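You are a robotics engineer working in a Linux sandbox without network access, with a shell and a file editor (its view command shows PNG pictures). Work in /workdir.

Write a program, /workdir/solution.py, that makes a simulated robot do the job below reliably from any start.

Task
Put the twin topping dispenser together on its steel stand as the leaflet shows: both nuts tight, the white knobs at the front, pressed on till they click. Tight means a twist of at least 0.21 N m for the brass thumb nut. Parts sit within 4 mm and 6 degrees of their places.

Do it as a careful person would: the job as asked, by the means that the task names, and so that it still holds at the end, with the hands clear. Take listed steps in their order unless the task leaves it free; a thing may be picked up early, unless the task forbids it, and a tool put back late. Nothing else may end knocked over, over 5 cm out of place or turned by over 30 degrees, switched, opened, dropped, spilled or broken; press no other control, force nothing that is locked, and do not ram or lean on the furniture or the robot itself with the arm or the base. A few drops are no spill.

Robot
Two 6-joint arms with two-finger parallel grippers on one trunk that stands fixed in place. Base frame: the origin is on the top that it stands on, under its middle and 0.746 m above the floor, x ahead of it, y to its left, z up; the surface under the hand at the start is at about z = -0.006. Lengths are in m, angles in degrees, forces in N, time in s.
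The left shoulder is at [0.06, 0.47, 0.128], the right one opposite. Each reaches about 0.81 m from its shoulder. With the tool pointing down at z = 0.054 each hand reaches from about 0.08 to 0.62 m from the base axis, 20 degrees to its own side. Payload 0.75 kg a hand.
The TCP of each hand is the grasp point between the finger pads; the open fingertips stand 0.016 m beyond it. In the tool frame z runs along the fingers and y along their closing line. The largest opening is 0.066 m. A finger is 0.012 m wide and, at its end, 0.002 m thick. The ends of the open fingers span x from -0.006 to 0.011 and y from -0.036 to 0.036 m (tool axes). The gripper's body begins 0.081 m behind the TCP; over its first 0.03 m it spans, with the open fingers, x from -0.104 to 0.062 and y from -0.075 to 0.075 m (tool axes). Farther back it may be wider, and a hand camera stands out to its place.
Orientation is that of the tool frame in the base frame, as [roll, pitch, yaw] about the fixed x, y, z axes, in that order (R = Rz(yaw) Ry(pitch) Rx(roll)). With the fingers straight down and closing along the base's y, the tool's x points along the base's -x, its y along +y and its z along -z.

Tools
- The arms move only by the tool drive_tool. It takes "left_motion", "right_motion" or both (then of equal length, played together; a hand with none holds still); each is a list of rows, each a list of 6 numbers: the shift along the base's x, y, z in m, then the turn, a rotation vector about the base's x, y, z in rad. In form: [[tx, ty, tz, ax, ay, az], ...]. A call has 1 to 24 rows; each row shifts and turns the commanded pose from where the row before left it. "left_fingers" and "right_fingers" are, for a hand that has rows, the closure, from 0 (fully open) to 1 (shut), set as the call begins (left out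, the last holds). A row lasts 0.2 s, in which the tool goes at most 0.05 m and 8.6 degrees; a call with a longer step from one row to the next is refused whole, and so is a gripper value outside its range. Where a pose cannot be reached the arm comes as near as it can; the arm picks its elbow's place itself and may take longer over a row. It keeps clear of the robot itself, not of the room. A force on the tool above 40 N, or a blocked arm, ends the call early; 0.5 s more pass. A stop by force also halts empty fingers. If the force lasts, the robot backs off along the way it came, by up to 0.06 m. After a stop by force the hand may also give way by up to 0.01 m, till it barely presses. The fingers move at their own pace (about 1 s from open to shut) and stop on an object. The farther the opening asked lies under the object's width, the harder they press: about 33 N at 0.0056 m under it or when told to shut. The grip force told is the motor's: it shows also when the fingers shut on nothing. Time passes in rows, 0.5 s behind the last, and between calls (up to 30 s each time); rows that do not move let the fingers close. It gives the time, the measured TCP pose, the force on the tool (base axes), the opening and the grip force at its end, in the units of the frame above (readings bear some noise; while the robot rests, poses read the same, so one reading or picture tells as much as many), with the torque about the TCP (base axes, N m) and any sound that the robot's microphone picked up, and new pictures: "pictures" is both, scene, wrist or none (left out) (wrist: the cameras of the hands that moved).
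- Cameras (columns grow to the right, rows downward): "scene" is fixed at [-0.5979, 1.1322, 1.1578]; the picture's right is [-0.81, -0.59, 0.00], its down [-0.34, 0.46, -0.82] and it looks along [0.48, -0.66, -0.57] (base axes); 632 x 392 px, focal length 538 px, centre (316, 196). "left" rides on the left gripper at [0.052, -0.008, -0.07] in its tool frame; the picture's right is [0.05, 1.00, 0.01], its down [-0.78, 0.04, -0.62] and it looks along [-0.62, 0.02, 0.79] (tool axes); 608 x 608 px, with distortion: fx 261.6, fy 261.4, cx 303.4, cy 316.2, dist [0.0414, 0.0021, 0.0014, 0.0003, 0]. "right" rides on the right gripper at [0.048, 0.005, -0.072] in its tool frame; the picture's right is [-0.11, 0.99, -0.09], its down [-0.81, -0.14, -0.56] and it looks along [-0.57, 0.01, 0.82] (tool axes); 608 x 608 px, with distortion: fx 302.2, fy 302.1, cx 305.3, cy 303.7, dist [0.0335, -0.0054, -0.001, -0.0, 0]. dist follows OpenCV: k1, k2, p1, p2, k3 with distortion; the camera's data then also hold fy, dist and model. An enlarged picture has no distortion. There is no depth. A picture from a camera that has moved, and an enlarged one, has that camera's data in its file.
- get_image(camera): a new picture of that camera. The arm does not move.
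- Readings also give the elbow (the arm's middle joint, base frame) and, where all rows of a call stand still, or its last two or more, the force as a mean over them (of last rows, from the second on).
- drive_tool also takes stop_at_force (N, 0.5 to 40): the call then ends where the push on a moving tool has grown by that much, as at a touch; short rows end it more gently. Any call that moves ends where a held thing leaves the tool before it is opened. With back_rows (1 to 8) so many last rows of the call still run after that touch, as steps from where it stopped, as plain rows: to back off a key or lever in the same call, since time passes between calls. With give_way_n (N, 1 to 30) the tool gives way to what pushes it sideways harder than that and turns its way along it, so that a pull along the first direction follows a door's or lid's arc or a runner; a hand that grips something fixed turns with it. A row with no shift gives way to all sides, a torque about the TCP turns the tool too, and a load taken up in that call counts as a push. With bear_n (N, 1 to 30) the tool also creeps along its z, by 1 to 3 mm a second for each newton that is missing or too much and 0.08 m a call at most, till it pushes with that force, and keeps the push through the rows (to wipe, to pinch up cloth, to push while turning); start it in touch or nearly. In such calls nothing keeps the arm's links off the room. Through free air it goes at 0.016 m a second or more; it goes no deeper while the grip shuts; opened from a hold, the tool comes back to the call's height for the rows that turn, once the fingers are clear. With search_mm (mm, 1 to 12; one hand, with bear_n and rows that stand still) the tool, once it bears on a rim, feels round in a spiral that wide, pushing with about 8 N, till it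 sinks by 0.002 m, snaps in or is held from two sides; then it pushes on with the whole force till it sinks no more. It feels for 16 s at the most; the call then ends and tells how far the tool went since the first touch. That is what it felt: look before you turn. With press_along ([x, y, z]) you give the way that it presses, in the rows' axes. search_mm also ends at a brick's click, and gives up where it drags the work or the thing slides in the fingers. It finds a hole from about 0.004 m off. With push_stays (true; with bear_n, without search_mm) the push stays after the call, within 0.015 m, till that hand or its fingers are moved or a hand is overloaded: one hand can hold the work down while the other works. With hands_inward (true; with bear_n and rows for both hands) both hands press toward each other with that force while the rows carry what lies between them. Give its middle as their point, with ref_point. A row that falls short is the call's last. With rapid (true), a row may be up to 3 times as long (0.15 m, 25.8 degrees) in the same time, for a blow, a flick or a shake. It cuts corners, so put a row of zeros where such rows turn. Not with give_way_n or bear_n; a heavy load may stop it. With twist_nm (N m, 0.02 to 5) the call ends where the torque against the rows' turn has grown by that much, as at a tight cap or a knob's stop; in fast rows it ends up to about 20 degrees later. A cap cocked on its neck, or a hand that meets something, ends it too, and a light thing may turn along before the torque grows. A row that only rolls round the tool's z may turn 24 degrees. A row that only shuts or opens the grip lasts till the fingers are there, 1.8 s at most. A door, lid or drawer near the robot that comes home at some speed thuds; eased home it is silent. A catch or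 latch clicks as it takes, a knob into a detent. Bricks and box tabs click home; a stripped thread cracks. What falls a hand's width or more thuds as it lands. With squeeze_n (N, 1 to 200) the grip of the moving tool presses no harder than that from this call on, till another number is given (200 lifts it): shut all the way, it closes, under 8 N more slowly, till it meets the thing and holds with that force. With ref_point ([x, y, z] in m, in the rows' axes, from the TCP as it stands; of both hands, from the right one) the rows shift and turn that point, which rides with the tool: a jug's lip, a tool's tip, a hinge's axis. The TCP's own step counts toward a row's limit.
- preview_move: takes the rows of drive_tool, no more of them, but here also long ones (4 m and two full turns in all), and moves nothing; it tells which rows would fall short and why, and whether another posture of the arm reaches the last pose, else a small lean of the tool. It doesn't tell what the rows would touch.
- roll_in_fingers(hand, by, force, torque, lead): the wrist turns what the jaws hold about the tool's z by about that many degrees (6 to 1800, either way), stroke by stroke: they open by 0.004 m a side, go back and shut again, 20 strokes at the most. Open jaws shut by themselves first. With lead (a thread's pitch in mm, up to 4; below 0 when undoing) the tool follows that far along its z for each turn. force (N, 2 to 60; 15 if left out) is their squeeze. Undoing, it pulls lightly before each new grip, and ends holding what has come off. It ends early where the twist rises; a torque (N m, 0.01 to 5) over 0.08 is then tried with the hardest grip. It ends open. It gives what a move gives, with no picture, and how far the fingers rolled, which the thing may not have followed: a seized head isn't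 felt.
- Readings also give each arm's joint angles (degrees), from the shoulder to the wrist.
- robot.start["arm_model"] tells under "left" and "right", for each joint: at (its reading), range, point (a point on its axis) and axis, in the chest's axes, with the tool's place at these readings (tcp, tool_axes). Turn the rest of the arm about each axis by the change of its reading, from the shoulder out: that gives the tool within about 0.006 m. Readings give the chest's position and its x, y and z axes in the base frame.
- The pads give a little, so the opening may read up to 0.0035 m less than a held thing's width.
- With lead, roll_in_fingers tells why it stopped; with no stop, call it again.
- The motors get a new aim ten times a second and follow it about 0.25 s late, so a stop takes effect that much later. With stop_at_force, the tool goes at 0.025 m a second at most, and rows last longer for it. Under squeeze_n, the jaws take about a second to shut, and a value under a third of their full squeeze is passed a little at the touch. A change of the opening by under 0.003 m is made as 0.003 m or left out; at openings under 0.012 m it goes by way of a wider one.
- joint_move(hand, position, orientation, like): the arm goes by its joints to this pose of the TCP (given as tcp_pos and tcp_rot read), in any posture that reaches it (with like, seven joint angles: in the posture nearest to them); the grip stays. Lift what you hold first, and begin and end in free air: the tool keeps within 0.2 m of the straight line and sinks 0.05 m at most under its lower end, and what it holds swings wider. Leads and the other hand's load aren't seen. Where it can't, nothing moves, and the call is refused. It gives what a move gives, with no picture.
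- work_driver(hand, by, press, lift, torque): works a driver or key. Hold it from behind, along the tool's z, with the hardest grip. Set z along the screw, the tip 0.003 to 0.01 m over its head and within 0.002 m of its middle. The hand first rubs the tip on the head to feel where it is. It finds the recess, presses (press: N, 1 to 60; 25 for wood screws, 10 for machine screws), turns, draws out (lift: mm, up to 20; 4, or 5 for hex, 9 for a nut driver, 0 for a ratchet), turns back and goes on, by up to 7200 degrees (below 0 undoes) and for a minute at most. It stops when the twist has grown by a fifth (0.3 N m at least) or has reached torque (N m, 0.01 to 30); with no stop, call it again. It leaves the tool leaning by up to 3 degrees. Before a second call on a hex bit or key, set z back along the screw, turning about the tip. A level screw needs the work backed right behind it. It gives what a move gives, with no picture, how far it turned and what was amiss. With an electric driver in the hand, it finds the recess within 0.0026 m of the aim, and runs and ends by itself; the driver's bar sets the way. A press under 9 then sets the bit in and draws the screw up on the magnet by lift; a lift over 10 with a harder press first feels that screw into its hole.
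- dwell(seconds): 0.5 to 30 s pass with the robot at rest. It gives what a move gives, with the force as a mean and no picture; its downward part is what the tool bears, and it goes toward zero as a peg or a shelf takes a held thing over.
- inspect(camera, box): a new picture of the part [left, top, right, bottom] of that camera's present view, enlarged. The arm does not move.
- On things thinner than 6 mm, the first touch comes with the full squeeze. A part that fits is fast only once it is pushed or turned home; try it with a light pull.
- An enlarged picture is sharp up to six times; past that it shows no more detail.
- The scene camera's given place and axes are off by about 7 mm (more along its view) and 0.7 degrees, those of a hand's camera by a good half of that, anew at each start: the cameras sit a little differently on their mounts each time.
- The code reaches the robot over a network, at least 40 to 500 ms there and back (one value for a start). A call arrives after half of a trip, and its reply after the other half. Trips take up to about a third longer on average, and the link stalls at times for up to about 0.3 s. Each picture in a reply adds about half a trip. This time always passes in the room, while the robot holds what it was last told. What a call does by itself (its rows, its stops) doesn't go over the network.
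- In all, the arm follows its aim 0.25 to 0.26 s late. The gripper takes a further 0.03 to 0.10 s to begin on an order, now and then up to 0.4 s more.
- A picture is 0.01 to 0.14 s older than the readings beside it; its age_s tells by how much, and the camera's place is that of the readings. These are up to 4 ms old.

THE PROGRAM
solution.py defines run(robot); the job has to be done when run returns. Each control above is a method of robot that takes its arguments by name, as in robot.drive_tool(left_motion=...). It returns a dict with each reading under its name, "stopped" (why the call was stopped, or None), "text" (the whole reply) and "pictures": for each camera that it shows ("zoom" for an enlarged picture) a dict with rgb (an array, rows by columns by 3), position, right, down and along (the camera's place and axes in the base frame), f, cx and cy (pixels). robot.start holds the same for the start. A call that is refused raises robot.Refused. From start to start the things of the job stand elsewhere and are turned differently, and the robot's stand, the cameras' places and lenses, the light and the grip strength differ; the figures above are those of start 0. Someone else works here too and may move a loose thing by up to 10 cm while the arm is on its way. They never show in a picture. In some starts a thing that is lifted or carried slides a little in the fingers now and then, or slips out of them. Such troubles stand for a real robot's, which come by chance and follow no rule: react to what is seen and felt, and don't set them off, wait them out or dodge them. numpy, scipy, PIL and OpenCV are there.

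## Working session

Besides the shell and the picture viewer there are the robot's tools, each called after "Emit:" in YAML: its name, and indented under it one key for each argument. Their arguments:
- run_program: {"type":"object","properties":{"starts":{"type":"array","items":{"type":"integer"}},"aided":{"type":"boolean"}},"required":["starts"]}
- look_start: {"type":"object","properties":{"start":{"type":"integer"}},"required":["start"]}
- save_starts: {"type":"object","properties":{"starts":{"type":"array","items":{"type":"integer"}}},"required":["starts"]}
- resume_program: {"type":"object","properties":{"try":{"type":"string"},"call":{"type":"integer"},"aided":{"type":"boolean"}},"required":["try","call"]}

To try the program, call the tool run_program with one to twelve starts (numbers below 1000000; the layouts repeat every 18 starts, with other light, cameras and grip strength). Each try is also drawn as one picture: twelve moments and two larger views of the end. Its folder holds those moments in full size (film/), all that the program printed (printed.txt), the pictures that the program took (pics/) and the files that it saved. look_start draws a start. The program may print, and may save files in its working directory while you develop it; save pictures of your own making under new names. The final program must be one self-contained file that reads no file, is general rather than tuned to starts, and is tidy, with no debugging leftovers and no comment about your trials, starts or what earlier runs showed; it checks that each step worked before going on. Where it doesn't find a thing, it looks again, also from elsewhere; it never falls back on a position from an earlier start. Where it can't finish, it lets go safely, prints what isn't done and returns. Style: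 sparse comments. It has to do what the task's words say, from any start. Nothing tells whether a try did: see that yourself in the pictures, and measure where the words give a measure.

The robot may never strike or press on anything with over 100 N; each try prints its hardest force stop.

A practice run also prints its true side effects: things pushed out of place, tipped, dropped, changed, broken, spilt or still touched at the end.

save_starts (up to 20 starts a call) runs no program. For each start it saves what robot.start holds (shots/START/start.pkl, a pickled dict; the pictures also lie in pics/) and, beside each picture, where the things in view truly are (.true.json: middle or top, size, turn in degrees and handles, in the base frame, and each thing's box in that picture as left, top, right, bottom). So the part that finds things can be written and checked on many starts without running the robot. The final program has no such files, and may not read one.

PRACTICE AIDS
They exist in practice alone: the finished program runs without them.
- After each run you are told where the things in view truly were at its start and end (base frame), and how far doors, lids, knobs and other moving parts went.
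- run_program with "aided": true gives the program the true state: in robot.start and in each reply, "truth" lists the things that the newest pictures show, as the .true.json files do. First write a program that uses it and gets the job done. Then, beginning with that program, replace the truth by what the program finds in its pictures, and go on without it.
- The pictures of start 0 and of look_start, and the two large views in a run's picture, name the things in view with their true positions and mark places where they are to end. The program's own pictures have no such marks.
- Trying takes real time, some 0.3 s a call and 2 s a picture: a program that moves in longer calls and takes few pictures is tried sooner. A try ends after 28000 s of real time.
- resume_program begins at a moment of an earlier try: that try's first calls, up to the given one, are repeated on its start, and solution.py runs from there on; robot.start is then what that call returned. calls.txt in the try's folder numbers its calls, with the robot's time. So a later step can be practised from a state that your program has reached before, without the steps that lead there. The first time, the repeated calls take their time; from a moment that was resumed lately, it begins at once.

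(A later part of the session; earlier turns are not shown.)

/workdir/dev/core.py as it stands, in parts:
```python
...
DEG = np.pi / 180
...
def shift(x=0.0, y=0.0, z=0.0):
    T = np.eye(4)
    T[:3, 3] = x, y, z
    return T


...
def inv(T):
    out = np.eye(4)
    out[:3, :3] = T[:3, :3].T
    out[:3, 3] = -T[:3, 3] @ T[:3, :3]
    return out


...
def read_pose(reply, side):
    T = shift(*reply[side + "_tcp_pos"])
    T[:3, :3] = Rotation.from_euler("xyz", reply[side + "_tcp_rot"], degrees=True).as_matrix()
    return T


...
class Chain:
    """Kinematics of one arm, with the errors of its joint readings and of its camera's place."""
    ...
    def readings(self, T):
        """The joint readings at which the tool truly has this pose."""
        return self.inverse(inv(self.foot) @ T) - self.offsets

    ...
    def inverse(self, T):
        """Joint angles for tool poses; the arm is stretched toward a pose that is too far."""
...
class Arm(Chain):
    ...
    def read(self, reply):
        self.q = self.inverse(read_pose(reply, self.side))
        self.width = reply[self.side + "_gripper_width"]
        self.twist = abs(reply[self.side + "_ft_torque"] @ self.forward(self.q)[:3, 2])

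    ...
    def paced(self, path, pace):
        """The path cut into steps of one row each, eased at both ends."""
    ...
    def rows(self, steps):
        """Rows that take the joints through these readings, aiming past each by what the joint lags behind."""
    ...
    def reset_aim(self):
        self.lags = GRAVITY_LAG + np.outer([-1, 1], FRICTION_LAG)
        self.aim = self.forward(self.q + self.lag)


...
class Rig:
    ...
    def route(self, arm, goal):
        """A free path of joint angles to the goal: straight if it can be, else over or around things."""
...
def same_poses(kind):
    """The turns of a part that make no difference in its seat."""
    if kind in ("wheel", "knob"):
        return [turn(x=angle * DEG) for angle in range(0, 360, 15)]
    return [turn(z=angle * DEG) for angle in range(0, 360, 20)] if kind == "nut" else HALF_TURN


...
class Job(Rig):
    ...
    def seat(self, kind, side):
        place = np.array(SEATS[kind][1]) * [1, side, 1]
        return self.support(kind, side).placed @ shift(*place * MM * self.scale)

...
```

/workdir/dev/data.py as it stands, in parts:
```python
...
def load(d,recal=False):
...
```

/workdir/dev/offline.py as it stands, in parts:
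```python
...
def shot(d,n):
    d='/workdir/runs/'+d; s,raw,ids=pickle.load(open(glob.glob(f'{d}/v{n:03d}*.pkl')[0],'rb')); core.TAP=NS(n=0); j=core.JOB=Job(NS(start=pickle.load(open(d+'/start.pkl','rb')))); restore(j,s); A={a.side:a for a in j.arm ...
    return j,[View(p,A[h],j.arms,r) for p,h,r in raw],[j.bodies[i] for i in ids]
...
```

```bash
cd /workdir && cat src/65_plan.py && cat dev/x_dev.py dev/x_full.py dev/go.sh build.py
```

```text
# ---------------------------------------------------------------- choosing grips and viewpoints

# where the pads meet a part, the angle of the closing line to its y, its width there, how far
# from the fingertips it lies, and how much less that grip is liked
HOLDS = {"dish": [((0, y, 15), 90, 56, 8, abs(y) / 15) for y in (0, -28, 28, -55, 55)]
         + [((x, y, 14), 90, 3, 8, 4 + abs(y) / 15) for x in (-26.5, 26.5) for y in (0, -45, 45)]
         + [((0, y, 14), 0, 3, 8, 8) for y in (-83.5, 83.5)],
         "bridge": [((0, 0, 4), 90, 56, 9, 0), ((0, 0, 4), 90, 56, 2.5, 12)],
         "nut": [((0, 0, 10), across, 30, 7, 0) for across in range(0, 180, 20)],
         "chute": [((0, 0, 38), 90, 46, 10, 0), ((0, 0, 40), 0, 56, 12, 0.5)],
         "wheel": [((-1, 0, 19), 0, 24.3, 9, 0), ((0, 0, 15), 90, 36, 7.5, 14)],
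         "hopper": [((x, 0, 106), 0, 56, 12, abs(x) / 80) for x in (0, -24, 24)]
         + [((x, 0, 116), 90, 3, 10, 7) for x in (-46.5, 46.5)],
         "knob": [((-1, 0, 0), 0, 34.4, 8, 0), ((0, 0, 0), 90, 26, 9, 2)],
         "lid": [((0, 0, 21.5), 0, 12, 6.5, 0), ((0, 0, 21.5), 90, 37, 6.5, 0.3)]}
HALF_TURN = [np.eye(4), turn(z=np.pi)]


class Grip:
    """A pose of the tool in a part's frame."""

    def __init__(self, shape, pose, width, cost):
        self.pose, self.width, self.cost = pose, width, cost
        points = apply(inv(pose), shape.points)
        self.depth = FINGERTIP - points[np.abs(points[:, 0]) < 0.025, 2].min()

    def opening(self, play):
        return min(self.width + play, OPENING)

    def backed(self, gap):
        """The pose drawn back till the fingertips are this far from the part."""
        return self.pose @ shift(z=-self.depth - gap)


@functools.lru_cache(maxsize=None)
def grips_of(kind, scale):
    shape, grips = shape_of(kind, scale), []
    for (point, across, width, depth, cost), flip, lean in itertools.product(HOLDS[kind], (0, 180), range(-70, 71, 10)):
        pose = (shift(*np.multiply(point, MM * scale)) @ turn(z=(across + flip) * DEG) @ turn(y=-lean * DEG) @ DOWN
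                @ shift(0 if kind == "nut" else -2 * MM, 0, depth * scale * MM - FINGERTIP))
        hand = hand_bodies(pose, (width * scale + 4) * MM)
        if all(gap_between(piece, (shape, np.eye(4)), MM) > 0.8 * MM for piece in hand):
            grips.append(Grip(shape, pose, width * MM * scale, cost + (lean / 60) ** 2))
    return grips


def same_poses(kind):
    """The turns of a part that make no difference in its seat."""
    if kind in ("wheel", "knob"):
        return [turn(x=angle * DEG) for angle in range(0, 360, 15)]
    return [turn(z=angle * DEG) for angle in range(0, 360, 20)] if kind == "nut" else HALF_TURN


def free_spots(rig, body, count=12):
    """Places on the table with room for a body, spread apart."""
    grid = level_grid(rig.table + 0.008, 0.02, (0.08, 0.52), (-0.48, 0.49)).reshape(-1, 3)
    room = np.full(len(grid), 0.07)
    for shape, pose in rig.fixtures + rig.rests + [(b.shape, b.placed) for b in rig.bodies if b is not body]:
        corners = apply(pose, shape.corners)
        sides = ConvexHull(corners[:, :2]).equations
        room = np.minimum(room, (grid[:, :2] @ sides[:, :2].T + sides[:, 2]).max(1) - norm(body.shape.high[:2]))
    chosen = []
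    while len(chosen) < count and room.max() > 0.005:
        chosen.append(grid[np.argmax(room - 0.01 * norm(grid - [0.27, 0, 0]))])
        room[norm(grid - chosen[-1]) < 0.11] = 0
    return [spot[:2] for spot in chosen]


def interim_poses(rig, body):
    """Where a body can be put down to be taken anew."""
    ways = [(0, 0)] + TUMBLED.get(body.kind, [])[:1] * int(body.placed[2, 2] < -0.5 and body.kind != "knob")
    return [shift(*spot, rig.table) @ turn(z=angle * DEG) @ lying(body.shape, *way)
            for spot in free_spots(rig, body) for way in ways for angle in range(0, 360, 30)]


def lifted(tool):
    """Tool poses drawn up from the table and a little back."""
    raised = tool.copy()
    raised[..., :3, 3] += 0.04 * unit(UP - tool[..., :3, 2])
    return raised


def levered(rig, body):
    """The pose into which a knob is levered out of its rest, if it is wedged lengthwise between the rails."""
    if body.kind == "knob" and rig.knob_rest:
        along, across, below = apply(inv(body.pose), rig.knob_rest.pose[:3, 3])
        if 0.025 < abs(along) < 0.048 and abs(across) < 0.015 and below < body.shape.low[2] - 2 * MM:
            pivot = shift(np.sign(along) * body.shape.high[0], 0, body.shape.low[2])
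            return shift(z=-2 * MM) @ body.pose @ pivot @ turn(y=np.sign(along) * 30 * DEG) @ inv(pivot)


def crowding(rig, arm, body, tools, width):
    """How tight the room is for a hand that works on a body in these poses; infinite if there is none."""
    skip, cost = (body, rig.other(arm)), 0
    for q in map(arm.readings, tools):
        fingers = rig.clearance(arm, q, width, skip, pieces=slice(2), enough=3 * MM)
        rest = rig.clearance(arm, q, width, skip, pieces=slice(2, 4), enough=20 * MM)
        if fingers < 0.8 * MM or rest < 5 * MM or arm.kept_out(q, width):
            return np.inf
        cost = max(cost, 2 - fingers / (3 * MM) - rest / (20 * MM))
    return cost


Transfer = collections.namedtuple("Transfer", "arm grip pose")


def transfers(rig, body, seats, approach):
    """The cheapest chain of transfers that brings a body to one of the seats, and its cost."""
    grips = grips_of(body.kind, rig.scale)
    hands = list(itertools.product(rig.arms, grips))
    poses = np.array([body.placed] * 2 + seats + interim_poses(rig, body))
    count, seated = len(poses), slice(2, 2 + len(seats))
    tools = poses[:, None, None] @ [(g.pose, g.pose, g.backed(0.03)) for g in grips]
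    tools = np.moveaxis(tools, 2, 0)
    tools[1] = lifted(tools[0])
    tools[1, seated] = approach @ tools[0, seated]
    freed = levered(rig, body)
    if freed is not None:
        tools[1, 0] = freed @ [g.pose for g in grips]
    costs = np.concatenate([arm.strain(tools).max(0) + [1 + g.cost / 2 for g in grips] for arm in rig.arms], 1)
    for failed in rig.setbacks:
        costs += np.tile(3 * np.exp(-np.sum(((tools[0] - failed) / [0.6, 0.6, 0.6, 0.025]) ** 2, (2, 3))), 2)
    if body.kind == "nut":
        costs[seated, [g.pose[2, 2] > -0.999 for _, g in hands]] = np.inf
    if body.kind == "knob":
        levers = np.array([norm(apply(inv(seats[0]), arm.shoulder)[1:]) for arm, _ in hands])
        costs[seated] += 80 * np.maximum(levers - 0.47, 0) + [4 * (1 - g.pose[0, 2]) ** 2 for _, g in hands]
        by_ends = np.array([abs(g.pose[0, 1]) > 0.5 for _, g in hands])
        costs[seated, by_ends] = costs[0, ~by_ends & (freed is not None)] = np.inf
    # nodes: the body's pose, the end, the other poses, then each arm with each grip
    lengths = np.zeros((count + len(hands),) * 2)
    lengths[:count, count:] = np.where(costs < np.inf, costs, 0)
    lengths[count:, 2:count] = lengths[2:count, count:].T
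    lengths[seated] = np.arange(len(lengths)) == 1

    @functools.lru_cache(maxsize=None)
    def extra(pose, hand):
        if pose == 1:
            return 0
        arm, grip = hands[hand - count]
        width = grip.opening(7 * MM if 0 < pose < seated.stop else 12 * MM)
        passed = [*poses[pose] @ [grip.pose, grip.backed(0.02)]] + ([] if pose or freed is None else [freed @ grip.pose])
        return crowding(rig, arm, body, passed, width)

    way, cost = lazy_shortest(csr_matrix(lengths), lambda *leg: extra(*sorted(leg)))
    return [Transfer(*hands[hand - count], poses[pose]) for hand, pose in zip(way[1:-1:2], way[2::2])], cost


def resting_pose(rig, arm):
    """Where an arm can lay aside what it holds: on a free spot, or else where it was taken from."""
    poses = np.reshape(interim_poses(rig, arm.held), (-1, 4, 4))
    tools = poses[:, None] @ [arm.grip.pose, arm.grip.backed(0.03)]
    costs = np.maximum(arm.strain(tools), arm.strain(lifted(tools))).max(1)
    for i in np.argsort(costs):
        if costs[i] < np.inf and crowding(rig, arm, arm.held, tools[i], arm.grip.opening(7 * MM)) < np.inf:
            return poses[i]
    return arm.taken_from


def steadying_grip(rig, arm, body, pushed):
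    """The grip on a body that leaves the other arm room, both where it is and at the joint angles it pushes toward."""
    other, options = rig.other(arm), []
    for grip in grips_of(body.kind, rig.scale):
        tools = body.placed @ [grip.pose, grip.backed(0.03)]
        cost = arm.strain(tools).max() + grip.cost / 2 + 15 * (tools[0] - body.placed)[0, 3]
        if cost < np.inf:
            own = robot_bodies(arm, arm.readings(tools[0]), OPENING)
            now, ahead = (min(gap_between(a, b, 0.04) for a in own for b in robot_bodies(other, q, other.width))
                          for q in (other.q, pushed))
            if now > 0.015:
                options.append((cost - 40 * ahead + crowding(rig, arm, body, tools, OPENING), grip))
    cost, grip = min(options, key=lambda option: option[0], default=(np.inf, None))
    return grip if cost < np.inf else None


def aimed(arm, eye, point):
    """The tool's pose that puts its camera at the eye, with the point in view clear of the fingers."""
    frames = []
    for sight, up in ((unit(point - eye), [0, 0, 1]), (unit(np.array([-0.2, 0, 1])), [-1, 0, 0])):
        side = unit(np.cross(up, sight))
        frames.append(np.c_[side, np.cross(sight, side), sight])
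    tool = shift(*eye)
    tool[:3, :3] = frames[0] @ frames[1].T
    return tool @ shift(*-arm.mount[:3, 3])


def sights(rig, arm, point, distance, rises):
    """The directions from which an arm can look at a point of the table, each with its joint angles."""
    for bearing, rise in itertools.product(range(0, 360, 30), rises):
        sight = direction(bearing * DEG, rise * DEG)
        tool = aimed(arm, point + distance * sight, point)
        if arm.strain(tool) < np.inf and rig.clearance(arm, arm.readings(tool), skip=[rig.other(arm)]) >= 0.03:
            yield sight, arm.readings(tool)


def viewpoints(rig, arm, bodies, spots, radius, count=2):
    """Joint angles from which an arm's camera sees most of these bodies around the spots, from differing sides."""
    middle, other, options = np.mean(spots, 0), rig.other(arm), []
    blockers = [(b.shape, b.placed) for b in rig.bodies] + robot_bodies(other, other.q, other.width)
    groups = []
    for body, spot in itertools.product(bodies, spots):
        points = apply(body.placed, body.shape.points)
        points = points[norm(points - spot) < radius]
        groups += [points[::len(points) // 70 + 1]] * bool(len(points))
    for bearing, rise in itertools.product(np.arange(30, 200, 15) * DEG * arm.out, np.array([12, 25, 40, 55]) * DEG):
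        sight = direction(bearing, rise)
        for distance in (0.22, 0.27, 0.33):
            tool = aimed(arm, middle + distance * sight, middle)
            if arm.strain(tool) < np.inf and tool[2, 3] > 0.16 and rig.clearance(arm, arm.readings(tool), enough=0.04) > 0.035:
                seen = [np.mean(~hidden(middle + distance * sight, points, blockers)) + 0.02 for points in groups]
                options.append((np.exp(np.mean(np.log(seen))) / np.sqrt(distance), sight, arm.readings(tool)))
                break
    chosen = []
    while options and len(chosen) < count:
        chosen.append(max(options, key=lambda o: o[0] * np.prod([norm(np.cross(o[1], c[1])) for c in chosen])))
    return [q for _, _, q in chosen[::-1]]
import resource,pickle,time,os,sys,traceback
np.set_printoptions(suppress=True,linewidth=200,precision=2,legacy='1.25')
class Tap:
    def __init__(s,robot,n=0): s.r=robot; s.start=robot.start; s.Refused=robot.Refused; s.n=n; s.log=[]
    def __getattr__(s,name):
        def f(**k):
            s.n+=1; r=getattr(s.r,name)(**k); s.log+=[(name,dict(k),r)]*(s.n<40)
            x=' | '.join(l for l in r['text'].split('\n') if l and not l.startswith(('left_','right_','left joints','right joints','chest','time','stops so far')))
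            if x and name not in('get_image','inspect'): log('  >',name,x[:400])
            return r
        return f
def fmt(x):
    if isinstance(x,np.ndarray) and x.shape==(6,): return '['+' '.join(f'{v:.1f}' for v in x[:3]/MM)+' | '+' '.join(f'{v:.1f}' for v in x[3:]/DEG)+']'
    if isinstance(x,np.ndarray) and x.shape==(3,): return '['+' '.join(f'{v:.1f}' for v in (x/MM if abs(x).max()<.7 else x))+']'
    if isinstance(x,float): return f'{x:.3g}'
    return str(x)
def log(*a):
    print(TAP.n,*map(fmt,a),file=open('log.txt','a') if isinstance(TAP,Tap) else None)
    if isinstance(TAP,Tap) and str(a[0]) in('DONE','ERROR','LOST','FAILED'): print(TAP.n,*map(fmt,a))
def show(tag,views,bodies,size=450):
    ims=[]
    if not views: return
    for v in views:
        im=(255*(v.rgb[...,::-1]/255.)**.7).astype(np.uint8); P=[Outline(v,b,JOB.bodies,gap=3).pixels for b in bodies]; im=np.ascontiguousarray(im)
        for j,px in enumerate(P):
            for p in px: cv2.circle(im,tuple((p*16).astype(int)),6,(0,255,255) if j else (255,0,255),-1,cv2.LINE_AA,4)
        ims.append(cv2.resize(im[::-1,::-1],(608,608)))
    cv2.imwrite(f'v{TAP.n:03d}_{tag}.jpg',np.hstack(ims),[1,92])
    dump(f'v{TAP.n:03d}_{tag}.pkl',views,bodies)
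def state(j):
    return dict(rests=[(s.high,p) for s,p in j.rests],n=TAP.n,table=j.table,scale=j.scale,arms=[(a.errors,(a.lags,a.rising,a.aim),a.bracket) for a in j.arms],reply={k:v for k,v in j.reply.items() if k!='pictures'},
      bodies=[(b.kind,round(b.shape.high[1]/shape_of(b.kind,1.).high[1],4),b.pose if isinstance(b.holder,Arm) else b.placed,isinstance(b.holder,Arm) and b.holder.side) for b in j.bodies],last=j.last_seen,kr=j.knob_rest and (round(j.knob_rest.shape.high[0]/.06,3),j.knob_rest.pose),agree=[b.agreement for b in j.bodies],built={k:j.bodies.index(b) for k,b in j.built.items()})
def dump(f,views,bodies): pickle.dump((state(JOB),[v.raw for v in views],[JOB.bodies.index(b) for b in bodies if b in JOB.bodies]),open(f,'wb'))
def restore(j,s):
    j.table,j.scale=s['table'],s['scale']; A={a.side:a for a in j.arms}; j.reply=s['reply']; j.bodies=[]
    for a,(e,l,b) in zip(j.arms,s['arms']): a.bracket=b; a.set_errors(e); a.lags,a.rising,a.aim=l[:3]; a.read(j.reply)
    for k,sc,p,h in s['bodies']:
        b=Body(k,shape_of(k,sc),p); j.bodies.append(b)
        if h: b.holder=A[h]; A[h].held=b; A[h].held_width=A[h].width; A[h].grip=Grip(b.shape,inv(b.pose),A[h].width,0)
    for b,x in zip(j.bodies,s.get('agree',[.5]*99)): b.agreement=x
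    j.last_seen=s.get('last',{}); j.knob_rest=s.get('kr') and Body('rest',shape_of('rest',s['kr'][0]),s['kr'][1])
    j.rests=[(Shape([box(*h/MM)]),p) for h,p in s.get('rests',[])]
    j.built={k:j.bodies[i] for k,i in s['built'].items()}
    j.stand=j.bodies[0]
    for k,b in j.built.items():
        if k[0]!='stand': b.hand_to(j.support(*k))
    j.lenses={a:View(j.robot.start['pictures'][a.side],a,j.arms,j.robot.start) for a in j.arms}
_vi=View.__init__
def _vinit(s,p,arm,arms,reply): _vi(s,p,arm,arms,reply); s.raw=(p,arm.side,{k:v for k,v in reply.items() if k!='pictures'})
View.__init__=_vinit
def checkpoint(): pickle.dump(state(JOB),open(f'c{TAP.n}.pkl','wb')); log('checkpoint',round(time.time()-T0),'s cpu',round(time.process_time()),'MB',resource.getrusage(0).ru_maxrss//1024)
def begin(robot,resume=None):
    global TAP,JOB,T0
    T0=time.time(); TAP=Tap(robot)
    if robot.start.get('time',0)>1:
        d,n=resume; TAP.start=pickle.load(open(f'/workdir/runs/{d}/start.pkl','rb')); TAP.n=n
    pickle.dump(TAP.start,open('start.pkl','wb')); JOB=Job(TAP)
    if TAP.n:
        import glob; f=f'/workdir/runs/{d}/c{n}.pkl'
        restore(JOB,pickle.load(open(f,'rb')) if os.path.exists(f) else pickle.load(open(glob.glob(f'/workdir/runs/{d}/v{n:03d}*.pkl')[0],'rb'))[0])
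    return JOB
def save_survey():
    L=[]
    for name,k,r in TAP.log:
        if name=='drive_tool': last=r
        if name=='get_image': L.append((k['camera'],r['pictures'][k['camera']],last))
    pickle.dump((TAP.start,L),open('log.pkl','wb'))
RESUME=None
def run(robot):
    job=begin(robot,RESUME)
    try:
        if not job.bodies: job.survey(); save_survey(); TAP.log=[]
        job.assemble(); job.withdraw(); log('DONE',job.report())
    except Exception: log('ERROR',traceback.format_exc()[-260:])
    checkpoint()
#!/bin/bash
# go.sh [run call]
cd /workdir; if [ -n "$1" ]; then sed -i "1s/.*/RESUME=('$1',$2)/" dev/x_full.py; else sed -i "1s/.*/RESUME=None/" dev/x_full.py; fi
python3 build.py dev/x_dev.py dev/x_full.py && python3 -m pyflakes dev/core.py 2>/dev/null | grep -v "'log'\|'show'\|'checkpoint'"; python3 -c "import ast;ast.parse(open('solution.py').read())"
import glob,sys,os,re
os.chdir('/workdir')
src='\n\n'.join(open(f).read() for f in sorted(glob.glob('src/*.py')))
open('dev/core.py','w').write(src)
final=''.join(l for l in src.splitlines(True) if not re.match(r'\s*(log\(|show\(|checkpoint\(|before = body\.)',l))
open('dev/final.py','w').write(final)
if len(sys.argv)>1:
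    open('solution.py','w').write(final if sys.argv[1]=='final' else src+'\n\n'+'\n\n'.join(open(f).read() for f in sys.argv[1:]))
```

```bash
cd /workdir && sed -n 276,345p src/70_job.py; ls runs/060_start14 | head -50; head -40 runs/060_start14/log.txt | cut -c1-330; sed -n 40,70p runs/060_start14/calls.txt | cut -c1-400
```

```text
            goal = support.placed @ seat @ inv(body.pose)
            if heights.max() < reached:
                reached, height = heights.max() - MM, max(heights.mean() - 10 * MM, -1.5 * MM)
                self.move(arm, shift(z=height) @ goal, 0.06, touching=True)
                self.wiggle(arm, body.placed[:3, 3], 0.8 * MM)
                continue
            reached = entry - 1.5 * MM
            if attempt:
                self.move(arm, shift(z=entry + 10 * MM - heights.min()) @ arm.tool, 0.15, touching=True)
            for z in (6.5, 3.5):
                self.move(arm, shift(z=entry + z * MM) @ goal, 0.1)
            self.trim(arm, shift(z=entry + 3 * MM) @ goal, body.pose[:3, 3], radius)
            self.dip(arm, shift(z=entry - 5 * MM) @ goal, body.pose[:3, 3], radius)
            if not short:
                self.wiggle(arm, body.placed[:3, 3], 1.6 * MM)
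        raise Failed(f"a {kind} does not go into its seat")

    def stroke(self, arm, centre, firm, starting):
        """Turns the nut in the fingers on, bit by bit, till it resists or the hand strays.

        Tells whether it resisted, and where its centre was felt to be.
        """
        twist, step = (TIGHT, 3 * DEG) if firm else (RUNNING_TWIST, 7.5 * DEG)
        aims, height, width, stopped = arm.bearing_down(1) if starting else arm.at_ease, arm.tool[2, 3], arm.width, None
        while True:
            point, beside = arm.tool[:3, 3], apply(inv(arm.tool), centre)[0]
            centre = apply(arm.tool, (beside, 0, 0))
            if stopped or arm.twist > twist:
                return not stopped or "torque" in stopped, centre
            if arm.q[5] > STROKE - 20 * DEG or abs(beside) > 3 * MM or abs(point[2] - height) > 5 * MM or arm.width < width - 2 * MM:
                return False, centre
            angle = min(7 * step, STROKE - arm.q[5])
            swing = apply(arm.tool @ shift(beside) @ turn(z=angle), (-beside, 0, 0)) - point
            aims = np.where(STICKY, aims, arm.at_ease + arm.steering(point) @ swing + angle * np.eye(6)[5])
            stopped = self.play({arm: arm.rows_to(aims, 7)}, twist_nm=twist)

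    def run_down(self, arm, centre, width):
        """Runs a nut down its stud, stroke by stroke, till it has twice withstood the full twist."""
        lowest, turned, resisted, withstood = centre[2] + FINGERTIP + 5.5 * MM, 0, False, 0
        for _ in range(30):
            self.set_fingers(arm, width + 0.022)
            self.anchor(arm)
            self.drive({arm: [np.r_[arm.q[:5], -60 * DEG if resisted else -STROKE]]}, 1, touching=True)
            height = lowest + 0.8 * THREAD * max(1 - turned / (2000 * DEG), 0)
            self.reach(arm, shift(*centre[:2], height) @ turn(z=heading(arm.tool @ DOWN)) @ DOWN, 2 * MM)
            firm, roll = resisted, arm.q[5]
            self.set_fingers(arm, 0, squeeze_n=FULL_SQUEEZE if firm else 14)
            if abs(arm.width - width) > 4 * MM:
                raise Failed("the fingers miss a nut")
            resisted, centre = self.stroke(arm, centre, firm, turned < 400 * DEG)
            log("stroke", firm, resisted, turned / DEG, centre, arm.q[5] / DEG, arm.width)
            turned, withstood = turned + arm.q[5] - roll, (withstood + 1) * (firm and resisted)
            if withstood == 2:
                return
        raise Failed("a nut turns on and on")

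    def screw_on(self, nut, side, arm):
        """Tightens the nut that has been set on a stud, beginning anew after a mishap if it is still there."""
        width = arm.width
        arm.let_go()
        for _ in range(3):
            nut.pose = self.seat("nut", side)
            with contextlib.suppress(Failed):
                return self.run_down(arm, nut.pose[:3, 3], width)
            self.back_off(arm, arm.grip, 0.02)
            views = [self.view(a) for a in self.arms]
            self.locate_stand(views)
            if refit(nut, [self.seat("nut", side) @ shift(z=z * MM) for z in (9, 5, 0)], views, self.bodies) < UNSEEN:
                raise Lost(nut, "fell off its stud")
        self.faults.append("a nut does not get tight")
c35.pkl
c54.pkl
c55.pkl
c57.pkl
c59.pkl
c61.pkl
c63.pkl
c65.pkl
c67.pkl
c69.pkl
calls.txt
film
film.png
log.pkl
log.txt
pics
printed.txt
solution.py
start.pkl
v038_look.jpg
v038_look.pkl
v044_held.jpg
v044_held.pkl
35 rated dish [(0.46, '[192.1 -342.4 5.2]', 1.0), (0.46, '[192.1 -342.4 5.1]', 1.0), (0.46, '[192.2 -342.6 5.3]', 1.0)]
35 rated lid [(0.43, '[337.0 -428.0 9.4]', 1.0), (0.47, '[380.7 263.0 9.2]', 1.0), (0.43, '[337.0 -428.0 9.4]', 1.0), (0.5, '[380.6 263.2 9.2]', 1.0)]
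35 rated chute [(0.47, '[344.7 -237.8 21.8]', 1.0), (0.47, '[521.1 198.4 21.6]', 1.0), (0.47, '[521.1 198.4 21.6]', 1.0)]
35 rated hopper [(0.45, '[561.0 27.3 55.9]', 1.0), (0.51, '[474.2 -245.4 56.4]', 1.0), (0.47, '[561.0 27.3 56.1]', 1.0), (0.45, '[561.0 27.2 56.1]', 1.0)]
35 0.958 -0.00366 2100 [('stand', 0.62), ('bridge', 0.5), ('leaflet', 0.44), ('dish', 0.43), ('wheel', 0.55), ('wheel', 0.52), ('nut', 0.58), ('nut', 0.53), ('knob', 0.58), ('knob', 0.58), ('lid', 0.47), ('lid', 0.4), ('chute', 0.44), ('chute', 0.44), ('hopper', 0.48), ('hopper', 0.44)]
35 checkpoint 237 s cpu 77 MB 480
35 == dish 0 right 0 lean 0 0.0536 [55.0, 46.0, 55.0, 2.0, 80.0, -30.0]
38 look [0.2 0.5 0.9 | 0.0 0.0 0.2] 0.609
39 trim 0 [-0.2 -0.2 0.0] [-1.0 -0.8 -2.1 | -0.4 0.3 0.1]
41 trim 1 [-0.1 -0.7 0.1] [-0.4 -0.3 0.3 | -0.1 0.2 0.2]
42 width 0.0525 0.0536 [-0.5 -0.2 0.2 | 0.1 0.1 0.1]
44 held [-0.3 -0.1 -0.5 | -0.4 0.9 0.3] 0.683
53   > drive_tool left hand out of reach, approached as far as the arm can: row 8 (row 8: joint 5 at its end (1 is at the shoulder); short by 0.007 m and 3.0 degrees)
54 FAILED the left arm does not get where it should
54 checkpoint 310 s cpu 86 MB 480
55   > drive_tool stopped in row 24 (left hand): the arm was blocked; the commanded pose is now the measured one
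55 FAILED an arm was stopped on its way: stopped in row 24 (left hand): the arm was blocked; the commanded pose is now the measured one
55 checkpoint 317 s cpu 86 MB 480
56   > drive_tool left hand out of reach, approached as far as the arm can: row 1 (row 1: joint 3, 5 at its end (1 is at the shoulder); short by 0.006 m and 0.0 degrees)
57   > drive_tool left hand out of reach, approached as far as the arm can: row 1 (row 1: joint 3, 5 at its end (1 is at the shoulder); short by 0.006 m and 0.0 degrees)
57 FAILED the left arm does not get where it should
57 checkpoint 319 s cpu 87 MB 480
58   > drive_tool left hand out of reach, approached as far as the arm can: row 1 (row 1: joint 3, 5 at its end (1 is at the shoulder); short by 0.006 m and 0.0 degrees)
59   > drive_tool left hand out of reach, approached as far as the arm can: row 1 (row 1: joint 3, 5 at its end (1 is at the shoulder); short by 0.005 m and 0.0 degrees)
59 FAILED the left arm does not get where it should
59 checkpoint 321 s cpu 87 MB 480
60   > drive_tool left hand out of reach, approached as far as the arm can: row 1 (row 1: joint 3, 5 at its end (1 is at the shoulder); short by 0.006 m and 0.0 degrees)
61   > drive_tool left hand out of reach, approached as far as the arm can: row 1 (row 1: joint 3, 5 at its end (1 is at the shoulder); short by 0.006 m and 0.0 degrees)
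61 FAILED the left arm does not get where it should
61 checkpoint 325 s cpu 87 MB 480
62   > drive_tool left hand out of reach, approached as far as the arm can: row 1 (row 1: joint 3, 5 at its end (1 is at the shoulder); short by 0.005 m and 0.0 degrees)
63   > drive_tool left hand out of reach, approached as far as the arm can: row 1 (row 1: joint 3, 5 at its end (1 is at the shoulder); short by 0.006 m and 0.0 degrees)
63 FAILED the left arm does not get where it should
63 checkpoint 327 s cpu 87 MB 480
64   > drive_tool left hand out of reach, approached as far as the arm can: row 1 (row 1: joint 3, 5 at its end (1 is at the shoulder); short by 0.006 m and 0.0 degrees)
65   > drive_tool left hand out of reach, approached as far as the arm can: row 1 (row 1: joint 3, 5 at its end (1 is at the shoulder); short by 0.006 m and 0.0 degrees)
65 FAILED the left arm does not get where it should
65 checkpoint 329 s cpu 88 MB 480
66   > drive_tool left hand out of reach, approached as far as the arm can: row 1 (row 1: joint 3, 5 at its end (1 is at the shoulder); short by 0.006 m and 0.0 degrees)
67   > drive_tool left hand out of reach, approached as far as the arm can: row 1 (row 1: joint 3, 5 at its end (1 is at the shoulder); short by 0.005 m and 0.0 degrees)
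40 83.5 s drive_tool
41 84.4 s drive_tool
42 87.2 s drive_tool
43 89.2 s drive_tool
44 89.2 s get_image
45 97.0 s drive_tool
46 102.4 s drive_tool
47 103.5 s drive_tool
48 104.5 s drive_tool
49 110.1 s drive_tool
50 110.2 s inspect
51 110.3 s inspect
52 116.3 s drive_tool
53 118.5 s drive_tool
54 120.7 s drive_tool
55 126.9 s drive_tool
56 127.8 s drive_tool
57 128.7 s drive_tool
58 129.6 s drive_tool
59 130.5 s drive_tool
60 131.4 s drive_tool
61 132.2 s drive_tool
62 133.2 s drive_tool
63 134.1 s drive_tool
64 135.0 s drive_tool
65 135.8 s drive_tool
66 136.8 s drive_tool
67 137.7 s drive_tool
68 138.6 s drive_tool
69 139.4 s drive_tool
```

```bash
cd /workdir/dev && cat offline.py && cat > /tmp/a.py <<'E'
import sys; sys.path.insert(0,'/workdir/dev')
from core import *
import pickle,glob,re
np.set_printoptions(suppress=True,linewidth=200,precision=1)
for run in ('060_start14','060_start17'):
    st=pickle.load(open(f'/workdir/runs/{run}/start.pkl','rb'))
    print(run, st['arm_model']['left']['range'])
    fs=sorted(glob.glob(f'/workdir/runs/{run}/[cv][0-9]*.pkl'),key=lambda f:int(re.findall(r'/[cv](\d+)',f)[0]))
    for f in fs:
        n=int(re.findall(r'/[cv](\d+)',f)[0])
        if run.endswith('17') and n<650: continue
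        s=pickle.load(open(f,'rb'))
        if isinstance(s,tuple): s=s[0]
        r=s['reply']; c=Chain('left',st)
        print(n, np.array(r['left_joint angles']), c.inverse(read_pose(r,'left'))/DEG, 'aim', c.inverse(s['arms'][0][1][2])/DEG, r['left_tcp_pos'])
E
python3 /tmp/a.py; tail -40 ../runs/060_start17/log.txt | cut -c1-250 | head -5; awk '$1>=640 && $1<=704' ../runs/060_start17/log.txt | cut -c1-280
```

```text
import sys; sys.path.insert(0,'/workdir/dev')
from data import *; import core
exec(open('/workdir/dev/x_dev.py').read(),core.__dict__); from core import *
def job_of(d):
    rig,V=load(d); st=pickle.load(open(f'/workdir/runs/{d}/log.pkl','rb'))[0]; core.TAP=NS(n=0); j=core.JOB=Job(NS(start=st)); j.table=rig.table
    for a,b in zip(j.arms,rig.arms): a.set_errors(b.errors); a.q=a.posture(*PARKED)
    j.scale,F=pickle.load(open(f'/workdir/runs/{d}/found.pkl','rb')); j.bodies=[Body(k,shape_of(k,j.scale),p) for k,p in F]; j.stand=j.built['stand',0]=j.bodies[0]
    return j
def shot(d,n):
    d='/workdir/runs/'+d; s,raw,ids=pickle.load(open(glob.glob(f'{d}/v{n:03d}*.pkl')[0],'rb')); core.TAP=NS(n=0); j=core.JOB=Job(NS(start=pickle.load(open(d+'/start.pkl','rb')))); restore(j,s); A={a.side:a for a in j.arms}
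    return j,[View(p,A[h],j.arms,r) for p,h,r in raw],[j.bodies[i] for i in ids]
def overlay(job,v,bodies,k=2,crop=(0,1,0,1),gamma=.55):
    im=(255*(v.rgb[...,::-1]/255.)**gamma).astype(np.uint8); im=cv2.resize(im,None,fx=k,fy=k,interpolation=cv2.INTER_CUBIC)
    for j,b in enumerate(bodies):
        for p in Outline(v,b,job.bodies,gap=5).pixels: cv2.circle(im,tuple((((p+.5)*k-.5)*16).astype(int)),12,(0,255,255) if j else (255,0,255),-1,cv2.LINE_AA,4)
    h=im.shape[0]; return im[::-1,::-1][int(h*crop[0]):int(h*crop[1]),int(h*crop[2]):int(h*crop[3])]
def at(d,n):
    d='/workdir/runs/'+d; core.TAP=NS(n=0); j=core.JOB=Job(NS(start=pickle.load(open(d+'/start.pkl','rb')))); restore(j,pickle.load(open(f'{d}/c{n}.pkl','rb'))); return j
def why(j,b,pose=None):
    pose=b.placed if pose is None else pose
    for a in j.arms:
        for g in grips_of(b.kind,j.scale):
            T=pose@g.pose; s=[float(a.strain(x)) for x in (T,shift(z=.05)@T,pose@g.backed(.03))]
            if s[0]<np.inf:
                q=a.readings(T); R=robot_bodies(a,q,g.opening(.012))
                G=sorted((round(gap_between(r,(o.shape,o.placed),.02)*1e3),i,o.kind) for i,r in enumerate(R[:4]) for o in j.bodies if o is not b)
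                print(a.side,round(np.arccos(-T[2,2])/DEG),round(g.width*1e3),np.round(s,1),(q/DEG).round(),[x for x in G if x[0]<20][:3],a.kept_out(q,g.opening(.012)))
060_start14 [[-175.0, 175.0], [-104.0, 70.0], [0.0, 0.0], [2.0, 178.0], [-175.0, 175.0], [-105.0, 126.0], [-175.0, 175.0]]
35 [ 52.1  -5.3   0.   89.   19.3 106.8  37.8] [-52.2  -5.4  89.1 -19.3 106.7 -37.9] aim [-52.   -5.4  87.8 -19.9 106.9 -37.6] [0.1893, 0.2004, 0.2792]
38 [  6.2 -18.    0.  100.2  -0.1  98.   -4.3] [ -6.2 -18.1 100.2   0.1  98.    4.3] aim [ -6.4 -19.1 100.7   0.   96.9   3.5] [0.3189, 0.4422, 0.273]
44 [  6.2 -18.    0.  100.2  -0.1  98.   -4.3] [ -6.2 -18.1 100.2   0.1  98.    4.3] aim [ -6.4 -19.1 100.7   0.   96.9   3.5] [0.3189, 0.4422, 0.273]
54 [ 86.1  56.9   0.    1.9 -45.3 126.6  72.6] [-86.1  47.2  21.5  41.  119.4 -80.7] aim [-87.8  36.6  47.7  38.7 101.5 -95.8] [0.208, -0.0178, 0.2391]
55 [  9.3  44.7   0.    2.2   5.6 126.8   7.3] [ -9.3  35.7  20.4  -5.1 117.6  -6.3] aim [ -9.2  34.6  20.4  -5.1 117.2  -6.3] [0.5451, 0.3747, 0.3062]
57 [  9.3  44.7   0.    2.2   5.6 126.8   7.3] [ -9.3  35.6  20.5  -5.1 117.5  -6.3] aim [ -9.2  34.6  20.6  -5.  117.1  -6.3] [0.5451, 0.3747, 0.3061]
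59 [  9.3  44.7   0.    2.2   5.6 126.8   7.3] [ -9.3  35.6  20.5  -5.1 117.5  -6.3] aim [ -9.2  34.6  20.6  -5.  117.1  -6.3] [0.5451, 0.3747, 0.3061]
61 [  9.3  44.7   0.    2.2   5.6 126.8   7.3] [ -9.3  35.6  20.5  -5.1 117.5  -6.3] aim [ -9.2  34.6  20.6  -5.  117.1  -6.3] [0.5451, 0.3747, 0.3061]
63 [  9.3  44.7   0.    2.2   5.6 126.8   7.3] [ -9.3  35.6  20.5  -5.1 117.5  -6.3] aim [ -9.2  34.6  20.6  -5.  117.1  -6.3] [0.5451, 0.3747, 0.3061]
65 [  9.3  44.7   0.    2.2   5.6 126.8   7.3] [ -9.3  35.6  20.5  -5.1 117.5  -6.3] aim [ -9.2  34.6  20.6  -5.  117.1  -6.3] [0.5451, 0.3747, 0.3061]
67 [  9.3  44.7   0.    2.2   5.6 126.8   7.3] [ -9.3  35.6  20.5  -5.1 117.5  -6.3] aim [ -9.2  34.6  20.6  -5.  117.1  -6.3] [0.5451, 0.3747, 0.3061]
69 [  9.3  44.7   0.    2.2   5.6 126.8   7.3] [ -9.3  35.6  20.5  -5.1 117.5  -6.3] aim [ -9.2  34.6  20.6  -5.  117.1  -6.3] [0.5451, 0.3747, 0.3061]
060_start17 [[-175.0, 175.0], [-104.0, 70.0], [0.0, 0.0], [2.0, 178.0], [-175.0, 175.0], [-105.0, 126.0], [-175.0, 175.0]]
657 [ 72.5 -19.3   0.  138.3 -96.8  23.  105.1] [ -72.4  -19.3  138.2   96.8   22.9 -105.1] aim [ -71.7  -18.8  138.5   99.3   22.1 -107.7] [0.2498, 0.1263, 0.2045]
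667 [ 72.5 -19.3   0.  138.3 -96.9  23.  105.1] [ -72.3  -19.3  138.3   97.3   22.8 -105.6] aim [ -71.7  -18.8  138.5   99.3   22.1 -107.7] [0.2498, 0.1263, 0.2045]
671 [ 72.5 -19.3   0.  138.3 -96.9  23.  105.1] [ -72.4  -19.3  138.3   96.9   22.8 -105.2] aim [ -71.7  -18.8  138.5   99.3   22.1 -107.7] [0.2497, 0.1263, 0.2044]
675 [ 72.5 -19.3   0.  138.3 -96.9  23.  105.1] [ -72.4  -19.3  138.3   96.9   22.8 -105.2] aim [ -71.7  -18.8  138.5   99.3   22.1 -107.7] [0.2497, 0.1263, 0.2044]
675 [ 72.5 -19.3   0.  138.3 -96.9  23.  105.1] [ -72.4  -19.3  138.3   96.9   22.8 -105.2] aim [ -71.7  -18.8  138.5   99.3   22.1 -107.7] [0.2497, 0.1263, 0.2044]
679 [ 15.4  35.4   0.   59.9  29.4  54.2 -54.2] [-15.4  35.5  59.8 -29.4  54.3  54.2] aim [-15.5  35.   58.9 -29.4  54.8  53.8] [0.6405, 0.227, 0.1588]
689 [ 18.7  44.9   0.   49.1  26.5  55.1 -49.8] [-18.7  45.   49.  -26.5  55.2  49.7] aim [-18.6  42.8  48.1 -26.4  55.9  49.1] [0.6586, 0.1901, 0.1229]
692 [ 44.3 -15.7   0.  126.9  -4.8 -46.7  30. ] [ -44.2  -15.7  126.8 -175.1   46.7  149.9] aim [-102.6   -5.3  100.6   94.6   74.8 -165.5] [0.3636, 0.1571, 0.4104]
695 [  81.1   40.3    0.    56.9 -171.5  -42.1  163.2] [-81.1  40.3  56.8  -8.6  42.2  16.9] aim [-81.6  39.1  56.6  -7.4  42.1  15.4] [0.1435, -0.1926, 0.1306]
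701 [  53.3   30.2    0.    31.5 -175.3 -104.3  141.2] [-53.3  30.2  31.5  -4.8 104.3  38.8] aim [-53.2  30.1  31.5  -4.8 104.   38.8] [0.3544, 0.0478, 0.3063]
703 [  50.4   30.     0.    34.6 -175.3 -105.1  138.7] [-50.4  30.   34.6  -4.8 105.   41.3] aim [-50.3  29.9  34.1  -4.7 104.7  41.3] [0.3715, 0.0682, 0.2909]
708 [  51.2   27.2    0.    40.  -175.4 -104.   149.5] [-51.1  27.2  40.1  -4.7 103.9  30.4] aim [-51.2  26.1  40.1  -4.6 103.5  30.4] [0.3595, 0.0729, 0.287]
713 [  51.1   27.4    0.    43.4 -175.4 -102.6  154.4] [-51.   27.4  43.5  -4.6 102.5  25.6] aim [-51.1  26.3  43.6  -4.6 102.1  25.5] [0.3601, 0.0735, 0.2674]
718 [  51.3   27.3    0.    42.8 -175.3 -103.3  157.3] [-51.3  27.3  42.8  -4.7 103.2  22.7] aim [-51.4  27.2  42.9  -4.7 102.8  22.7] [0.3575, 0.0735, 0.2715]
720 [  49.9   27.5    0.    39.9 -175.4 -104.7  150.4] [-49.9  27.5  40.1  -4.6 104.6  29.6] aim [-49.8  27.4  39.5  -4.6 104.3  29.6] [0.3669, 0.0808, 0.2841]
724 [  51.1   27.4    0.    44.2 -175.3 -102.6  157. ] [-51.   27.4  44.2  -4.8 102.7  23. ] aim [-51.1  26.3  44.2  -4.7 102.3  23. ] [0.3588, 0.0747, 0.2636]
728 [  51.9   27.6    0.    44.8 -175.4 -102.2  161.8] [-51.9  27.6  44.8  -4.6 102.2  18.2] aim [-52.   26.5  44.9  -4.6 101.8  18.2] [0.3535, 0.0698, 0.2586]
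732 [  51.9   27.1    0.    42.9 -175.5 -103.8  161.7] [-51.8  27.   43.1  -4.5 103.7  18.3] aim [-52.   26.9  43.2  -4.5 103.3  18.2] [0.3521, 0.073, 0.2724]
734 [  50.3   27.1    0.    40.6 -175.4 -104.8  153.5] [-50.3  27.   40.7  -4.6 104.7  26.5] aim [-50.2  27.   40.1  -4.5 104.5  26.5] [0.3631, 0.0809, 0.2844]
736 [  49.6   28.     0.    40.3 -175.5 -104.9  148.1] [-49.5  28.   40.3  -4.6 104.9  31.8] aim [-49.4  28.   39.7  -4.6 104.6  31.8] [0.3698, 0.0826, 0.2779]
715   > drive_tool left hand out of reach, approached as far as the arm can: row 1 (row 1: joint 4, 5 at its end (1 is at the shoulder); short by 0.006 m and 3.0 degrees)
717   > drive_tool left hand out of reach, approached as far as the arm can: row 3 (row 3: joint 4, 5 at its end (1 is at the shoulder); short by 0.012 m and 7.0 degrees)
718   > drive_tool left hand out of reach, approached as far as the arm can: row 3 (row 3: joint 4, 5 at its end (1 is at the shoulder); short by 0.012 m and 7.0 degrees)
718 FAILED the left arm does not get where it should
718 checkpoint 1734 s cpu 125 MB 533
642 trim 2 [0.2 0.7 0.1] [0.6 -0.2 -1.8 | -0.3 0.0 0.2]
643 width 0.051 0.0518 [-0.3 -0.4 -1.6 | -0.2 0.2 0.5]
645 held [-0.1 -0.2 0.2 | -0.1 -0.1 0.2] 0.693
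657 measure [0.2 -0.2 0.6 | -0.1 -0.2 0.1] [-0.2 0.8 0.2 | 0.0 0.1 0.0] [0.74, 0.74, 0.7, 0.78, 0.66, 0.57]
657 at [0.0 -1.0 22.2 | -0.3 -0.3 0.1] 21.9 22.5
663 trim 4 [-0.6 -0.1 -0.5] [0.0 0.2 -0.3 | 0.2 0.3 -0.3]
667 measure [0.1 -0.3 -0.4 | 0.1 0.1 0.0] [0.2 0.1 0.6 | 0.2 -0.2 -0.8] [0.69, 0.69, 0.64, 0.56]
667 at [-0.5 -0.7 3.6 | -0.4 1.1 0.2] 2.9 4.29
671 measure [-0.1 0.2 -0.1 | 0.1 -0.0 0.0] [-0.5 1.0 -0.1 | 0.0 -0.3 -0.3] [0.71, 0.68, 0.54, 0.53]
671 at [-0.2 -0.6 0.4 | 0.8 0.4 -0.0] -0.176 1.01
675 seated [-0.4 0.4 -0.3 | 0.2 0.2 -0.1] 0.704
675 checkpoint 1651 s cpu 121 MB 533
675 == hopper 1 left 0 lean 40 0.0518 [-62.0, 11.0, 87.0, 38.0, 63.0, -67.0]
679 look [-0.4 -0.1 0.0 | 0.0 -0.0 0.1] 0.683
681 trim 1 [0.6 0.2 -0.1] [0.1 -0.5 0.3 | 0.2 -0.0 -0.3]
686 trim 4 [0.5 0.5 -0.2] [0.3 -0.5 -1.8 | 0.6 -0.0 -0.5]
687 width 0.051 0.0518 [-0.0 0.4 -4.1 | 0.8 0.1 -0.3]
689 held [-0.1 0.2 0.3 | -0.2 -0.1 -0.0] 0.734
690   > drive_tool left hand out of reach, approached as far as the arm can: row 8 (row 8: the arm is stretched; short by 0.026 m and 2.0 degrees)
692 FAILED the left arm does not get where it should
692 checkpoint 1692 s cpu 123 MB 533
695 held [-0.0 -0.1 -0.0 | -0.0 0.0 -0.0] 0.748
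700   > drive_tool left hand out of reach, approached as far as the arm can: row 11 (row 11: joint 4, 5 at its end (1 is at the shoulder); short by 0.007 m and 1.0 degrees)
701   > drive_tool left hand out of reach, approached as far as the arm can: row 3 (row 3: joint 4, 5 at its end (1 is at the shoulder); short by 0.032 m and 5.0 degrees)
701 FAILED the left arm does not get where it should
701 checkpoint 1716 s cpu 124 MB 533
702   > drive_tool left hand out of reach, approached as far as the arm can: row 1 (row 1: joint 4, 5 at its end (1 is at the shoulder); short by 0.008 m and 2.0 degrees)
703   > drive_tool left hand out of reach, approached as far as the arm can: row 1 (row 1: joint 4, 5 at its end (1 is at the shoulder); short by 0.01 m and 2.0 degrees)
703 FAILED the left arm does not get where it should
703 checkpoint 1719 s cpu 124 MB 533
704   > drive_tool left hand out of reach, approached as far as the arm can: row 1 (row 1: joint 4, 5 at its end (1 is at the shoulder); short by 0.007 m and 2.0 degrees)
```

```bash
cd /workdir/dev && cat > /tmp/a.py <<'E'
exec(open('/workdir/dev/offline.py').read())
np.set_printoptions(suppress=True,linewidth=200,precision=1)
j,V,B=shot('060_start17',689)
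a=j.arms[0]; body=a.held
for T in same_poses('hopper'):
    pose=j.seat('hopper',1)@T
    goal=a.readings(shift(z=.032)@pose@inv(body.pose)); print('goal',goal/DEG)
    if abs(goal[0]/DEG+62)>5 or abs(goal[5]/DEG+67)>15: continue
    R=j.route(a,goal); print(np.array(R)/DEG)
    a.reset_aim(); st=a.paced(R,.6); rows=a.rows(st)
    for i,(s,r) in enumerate(zip(st,rows)): print(i+1,s/DEG,np.array(r[:3])*1e3,np.array(r[3:])/DEG)
E
python3 /tmp/a.py; grep -a "690\|691\|692" ../runs/060_start17/calls.txt | head
```

```text
goal [-39.5  53.4  11.4 -37.6 139.8 121.3]
goal [-61.4  10.5  81.   35.8  68.2 -62.5]
[[-18.7  42.1  20.  -21.5  92.6  32.8]
 [-61.4  10.8  72.9  34.3  74.6 -57.8]
 [-61.4  10.5  81.   35.8  68.2 -62.5]]
1 [-18.7  44.8  47.6 -26.3  57.   48.9] [-0.  -1.  12.4] [-0.3 -0.1 -0.2]
2 [-18.7  44.6  44.8 -25.8  60.6  47.3] [-3.8 -0.4 16.1] [-0.1  0.8 -0.3]
3 [-18.7  44.2  40.7 -25.1  65.9  44.9] [-7.   0.6 23.8] [ 0.   1.3 -0.4]
4 [-18.7  43.8  36.6 -24.4  71.3  42.4] [-8.5  2.  23.3] [ 0.3  1.2 -0.2]
5 [-18.7  43.4  32.4 -23.7  76.6  40. ] [-9.9  3.4 22.7] [ 0.4  1.2 -0. ]
6 [-18.7  43.   28.3 -22.9  81.9  37.6] [-11.2   4.6  22. ] [0.6 1.2 0.1]
7 [-18.7  42.5  24.1 -22.2  87.3  35.2] [-12.5   5.9  21.2] [0.8 1.1 0.3]
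8 [-18.7  42.1  20.  -21.5  92.6  32.8] [-13.7   7.   20.3] [0.9 1.1 0.5]
9 [-21.2  40.3  23.1 -18.2  91.6  27.4] [-10.3 -14.7  -5.2] [1.3 2.3 3.7]
10 [-23.7  38.5  26.2 -15.   90.5  22.1] [-10.1 -11.7  -1.6] [1.2 1.4 3.8]
11 [-26.2  36.6  29.3 -11.7  89.4  16.8] [-10.8 -10.9  -1.4] [1.1 1.1 3.8]
12 [-28.7  34.8  32.4  -8.4  88.4  11.5] [-11.3 -10.   -1.1] [1.1 0.7 3.7]
13 [-31.3  32.9  35.6  -5.1  87.3   6.1] [-11.8  -9.2  -0.8] [1.  0.4 3.7]
14 [-33.8  31.1  38.7  -1.8  86.3   0.8] [-12.1  -8.3  -0.5] [0.9 0.1 3.6]
15 [-36.3  29.2  41.8   1.4  85.2  -4.5] [-12.4  -7.6  -0.2] [ 0.8 -0.3  3.5]
16 [-38.8  27.4  44.9   4.7  84.1  -9.9] [-12.7  -6.8   0.1] [ 0.6 -0.6  3.3]
17 [-41.3  25.6  48.    8.   83.1 -15.2] [-12.8  -6.1   0.5] [ 0.5 -0.9  3.2]
18 [-43.8  23.7  51.1  11.3  82.  -20.5] [-13.   -5.4   0.8] [ 0.3 -1.2  3. ]
19 [-46.3  21.9  54.2  14.6  81.  -25.8] [-13.   -4.8   1.1] [ 0.1 -1.4  2.9]
20 [-48.9  20.   57.3  17.9  79.9 -31.2] [-13.1  -4.3   1.4] [-0.2 -1.6  2.7]
21 [-51.4  18.2  60.4  21.1  78.8 -36.5] [-13.1  -3.8   1.7] [-0.4 -1.8  2.5]
22 [-53.9  16.3  63.5  24.4  77.8 -41.8] [-13.1  -3.4   2. ] [-0.6 -2.   2.2]
23 [-56.4  14.5  66.7  27.7  76.7 -47.2] [-13.1  -3.    2.2] [-0.9 -2.2  2. ]
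24 [-58.9  12.7  69.8  31.   75.7 -52.5] [-13.1  -2.6   2.5] [-1.2 -2.3  1.7]
25 [-61.4  10.8  72.9  34.3  74.6 -57.8] [-13.1  -2.4   2.6] [-1.4 -2.4  1.5]
26 [-61.4  10.6  76.9  35.   71.4 -60.2] [  0.6  -0.8 -19.9] [ 0. -0.  0.]
27 [-61.4  10.5  80.   35.6  69.  -61.9] [ -0.2  -0.  -15.1] [-0.  0. -0.]
28 [-61.4  10.5  81.   35.8  68.2 -62.5] [-0.2  0.1 -5.1] [-0.  0. -0.]
29 [-61.4  10.5  81.   35.8  68.2 -62.5] [0. 0. 0.] [-0. -0.  0.]
352 690.0 s joint_move
690 1338.3 s drive_tool
691 1340.1 s drive_tool
692 1345.7 s drive_tool
```

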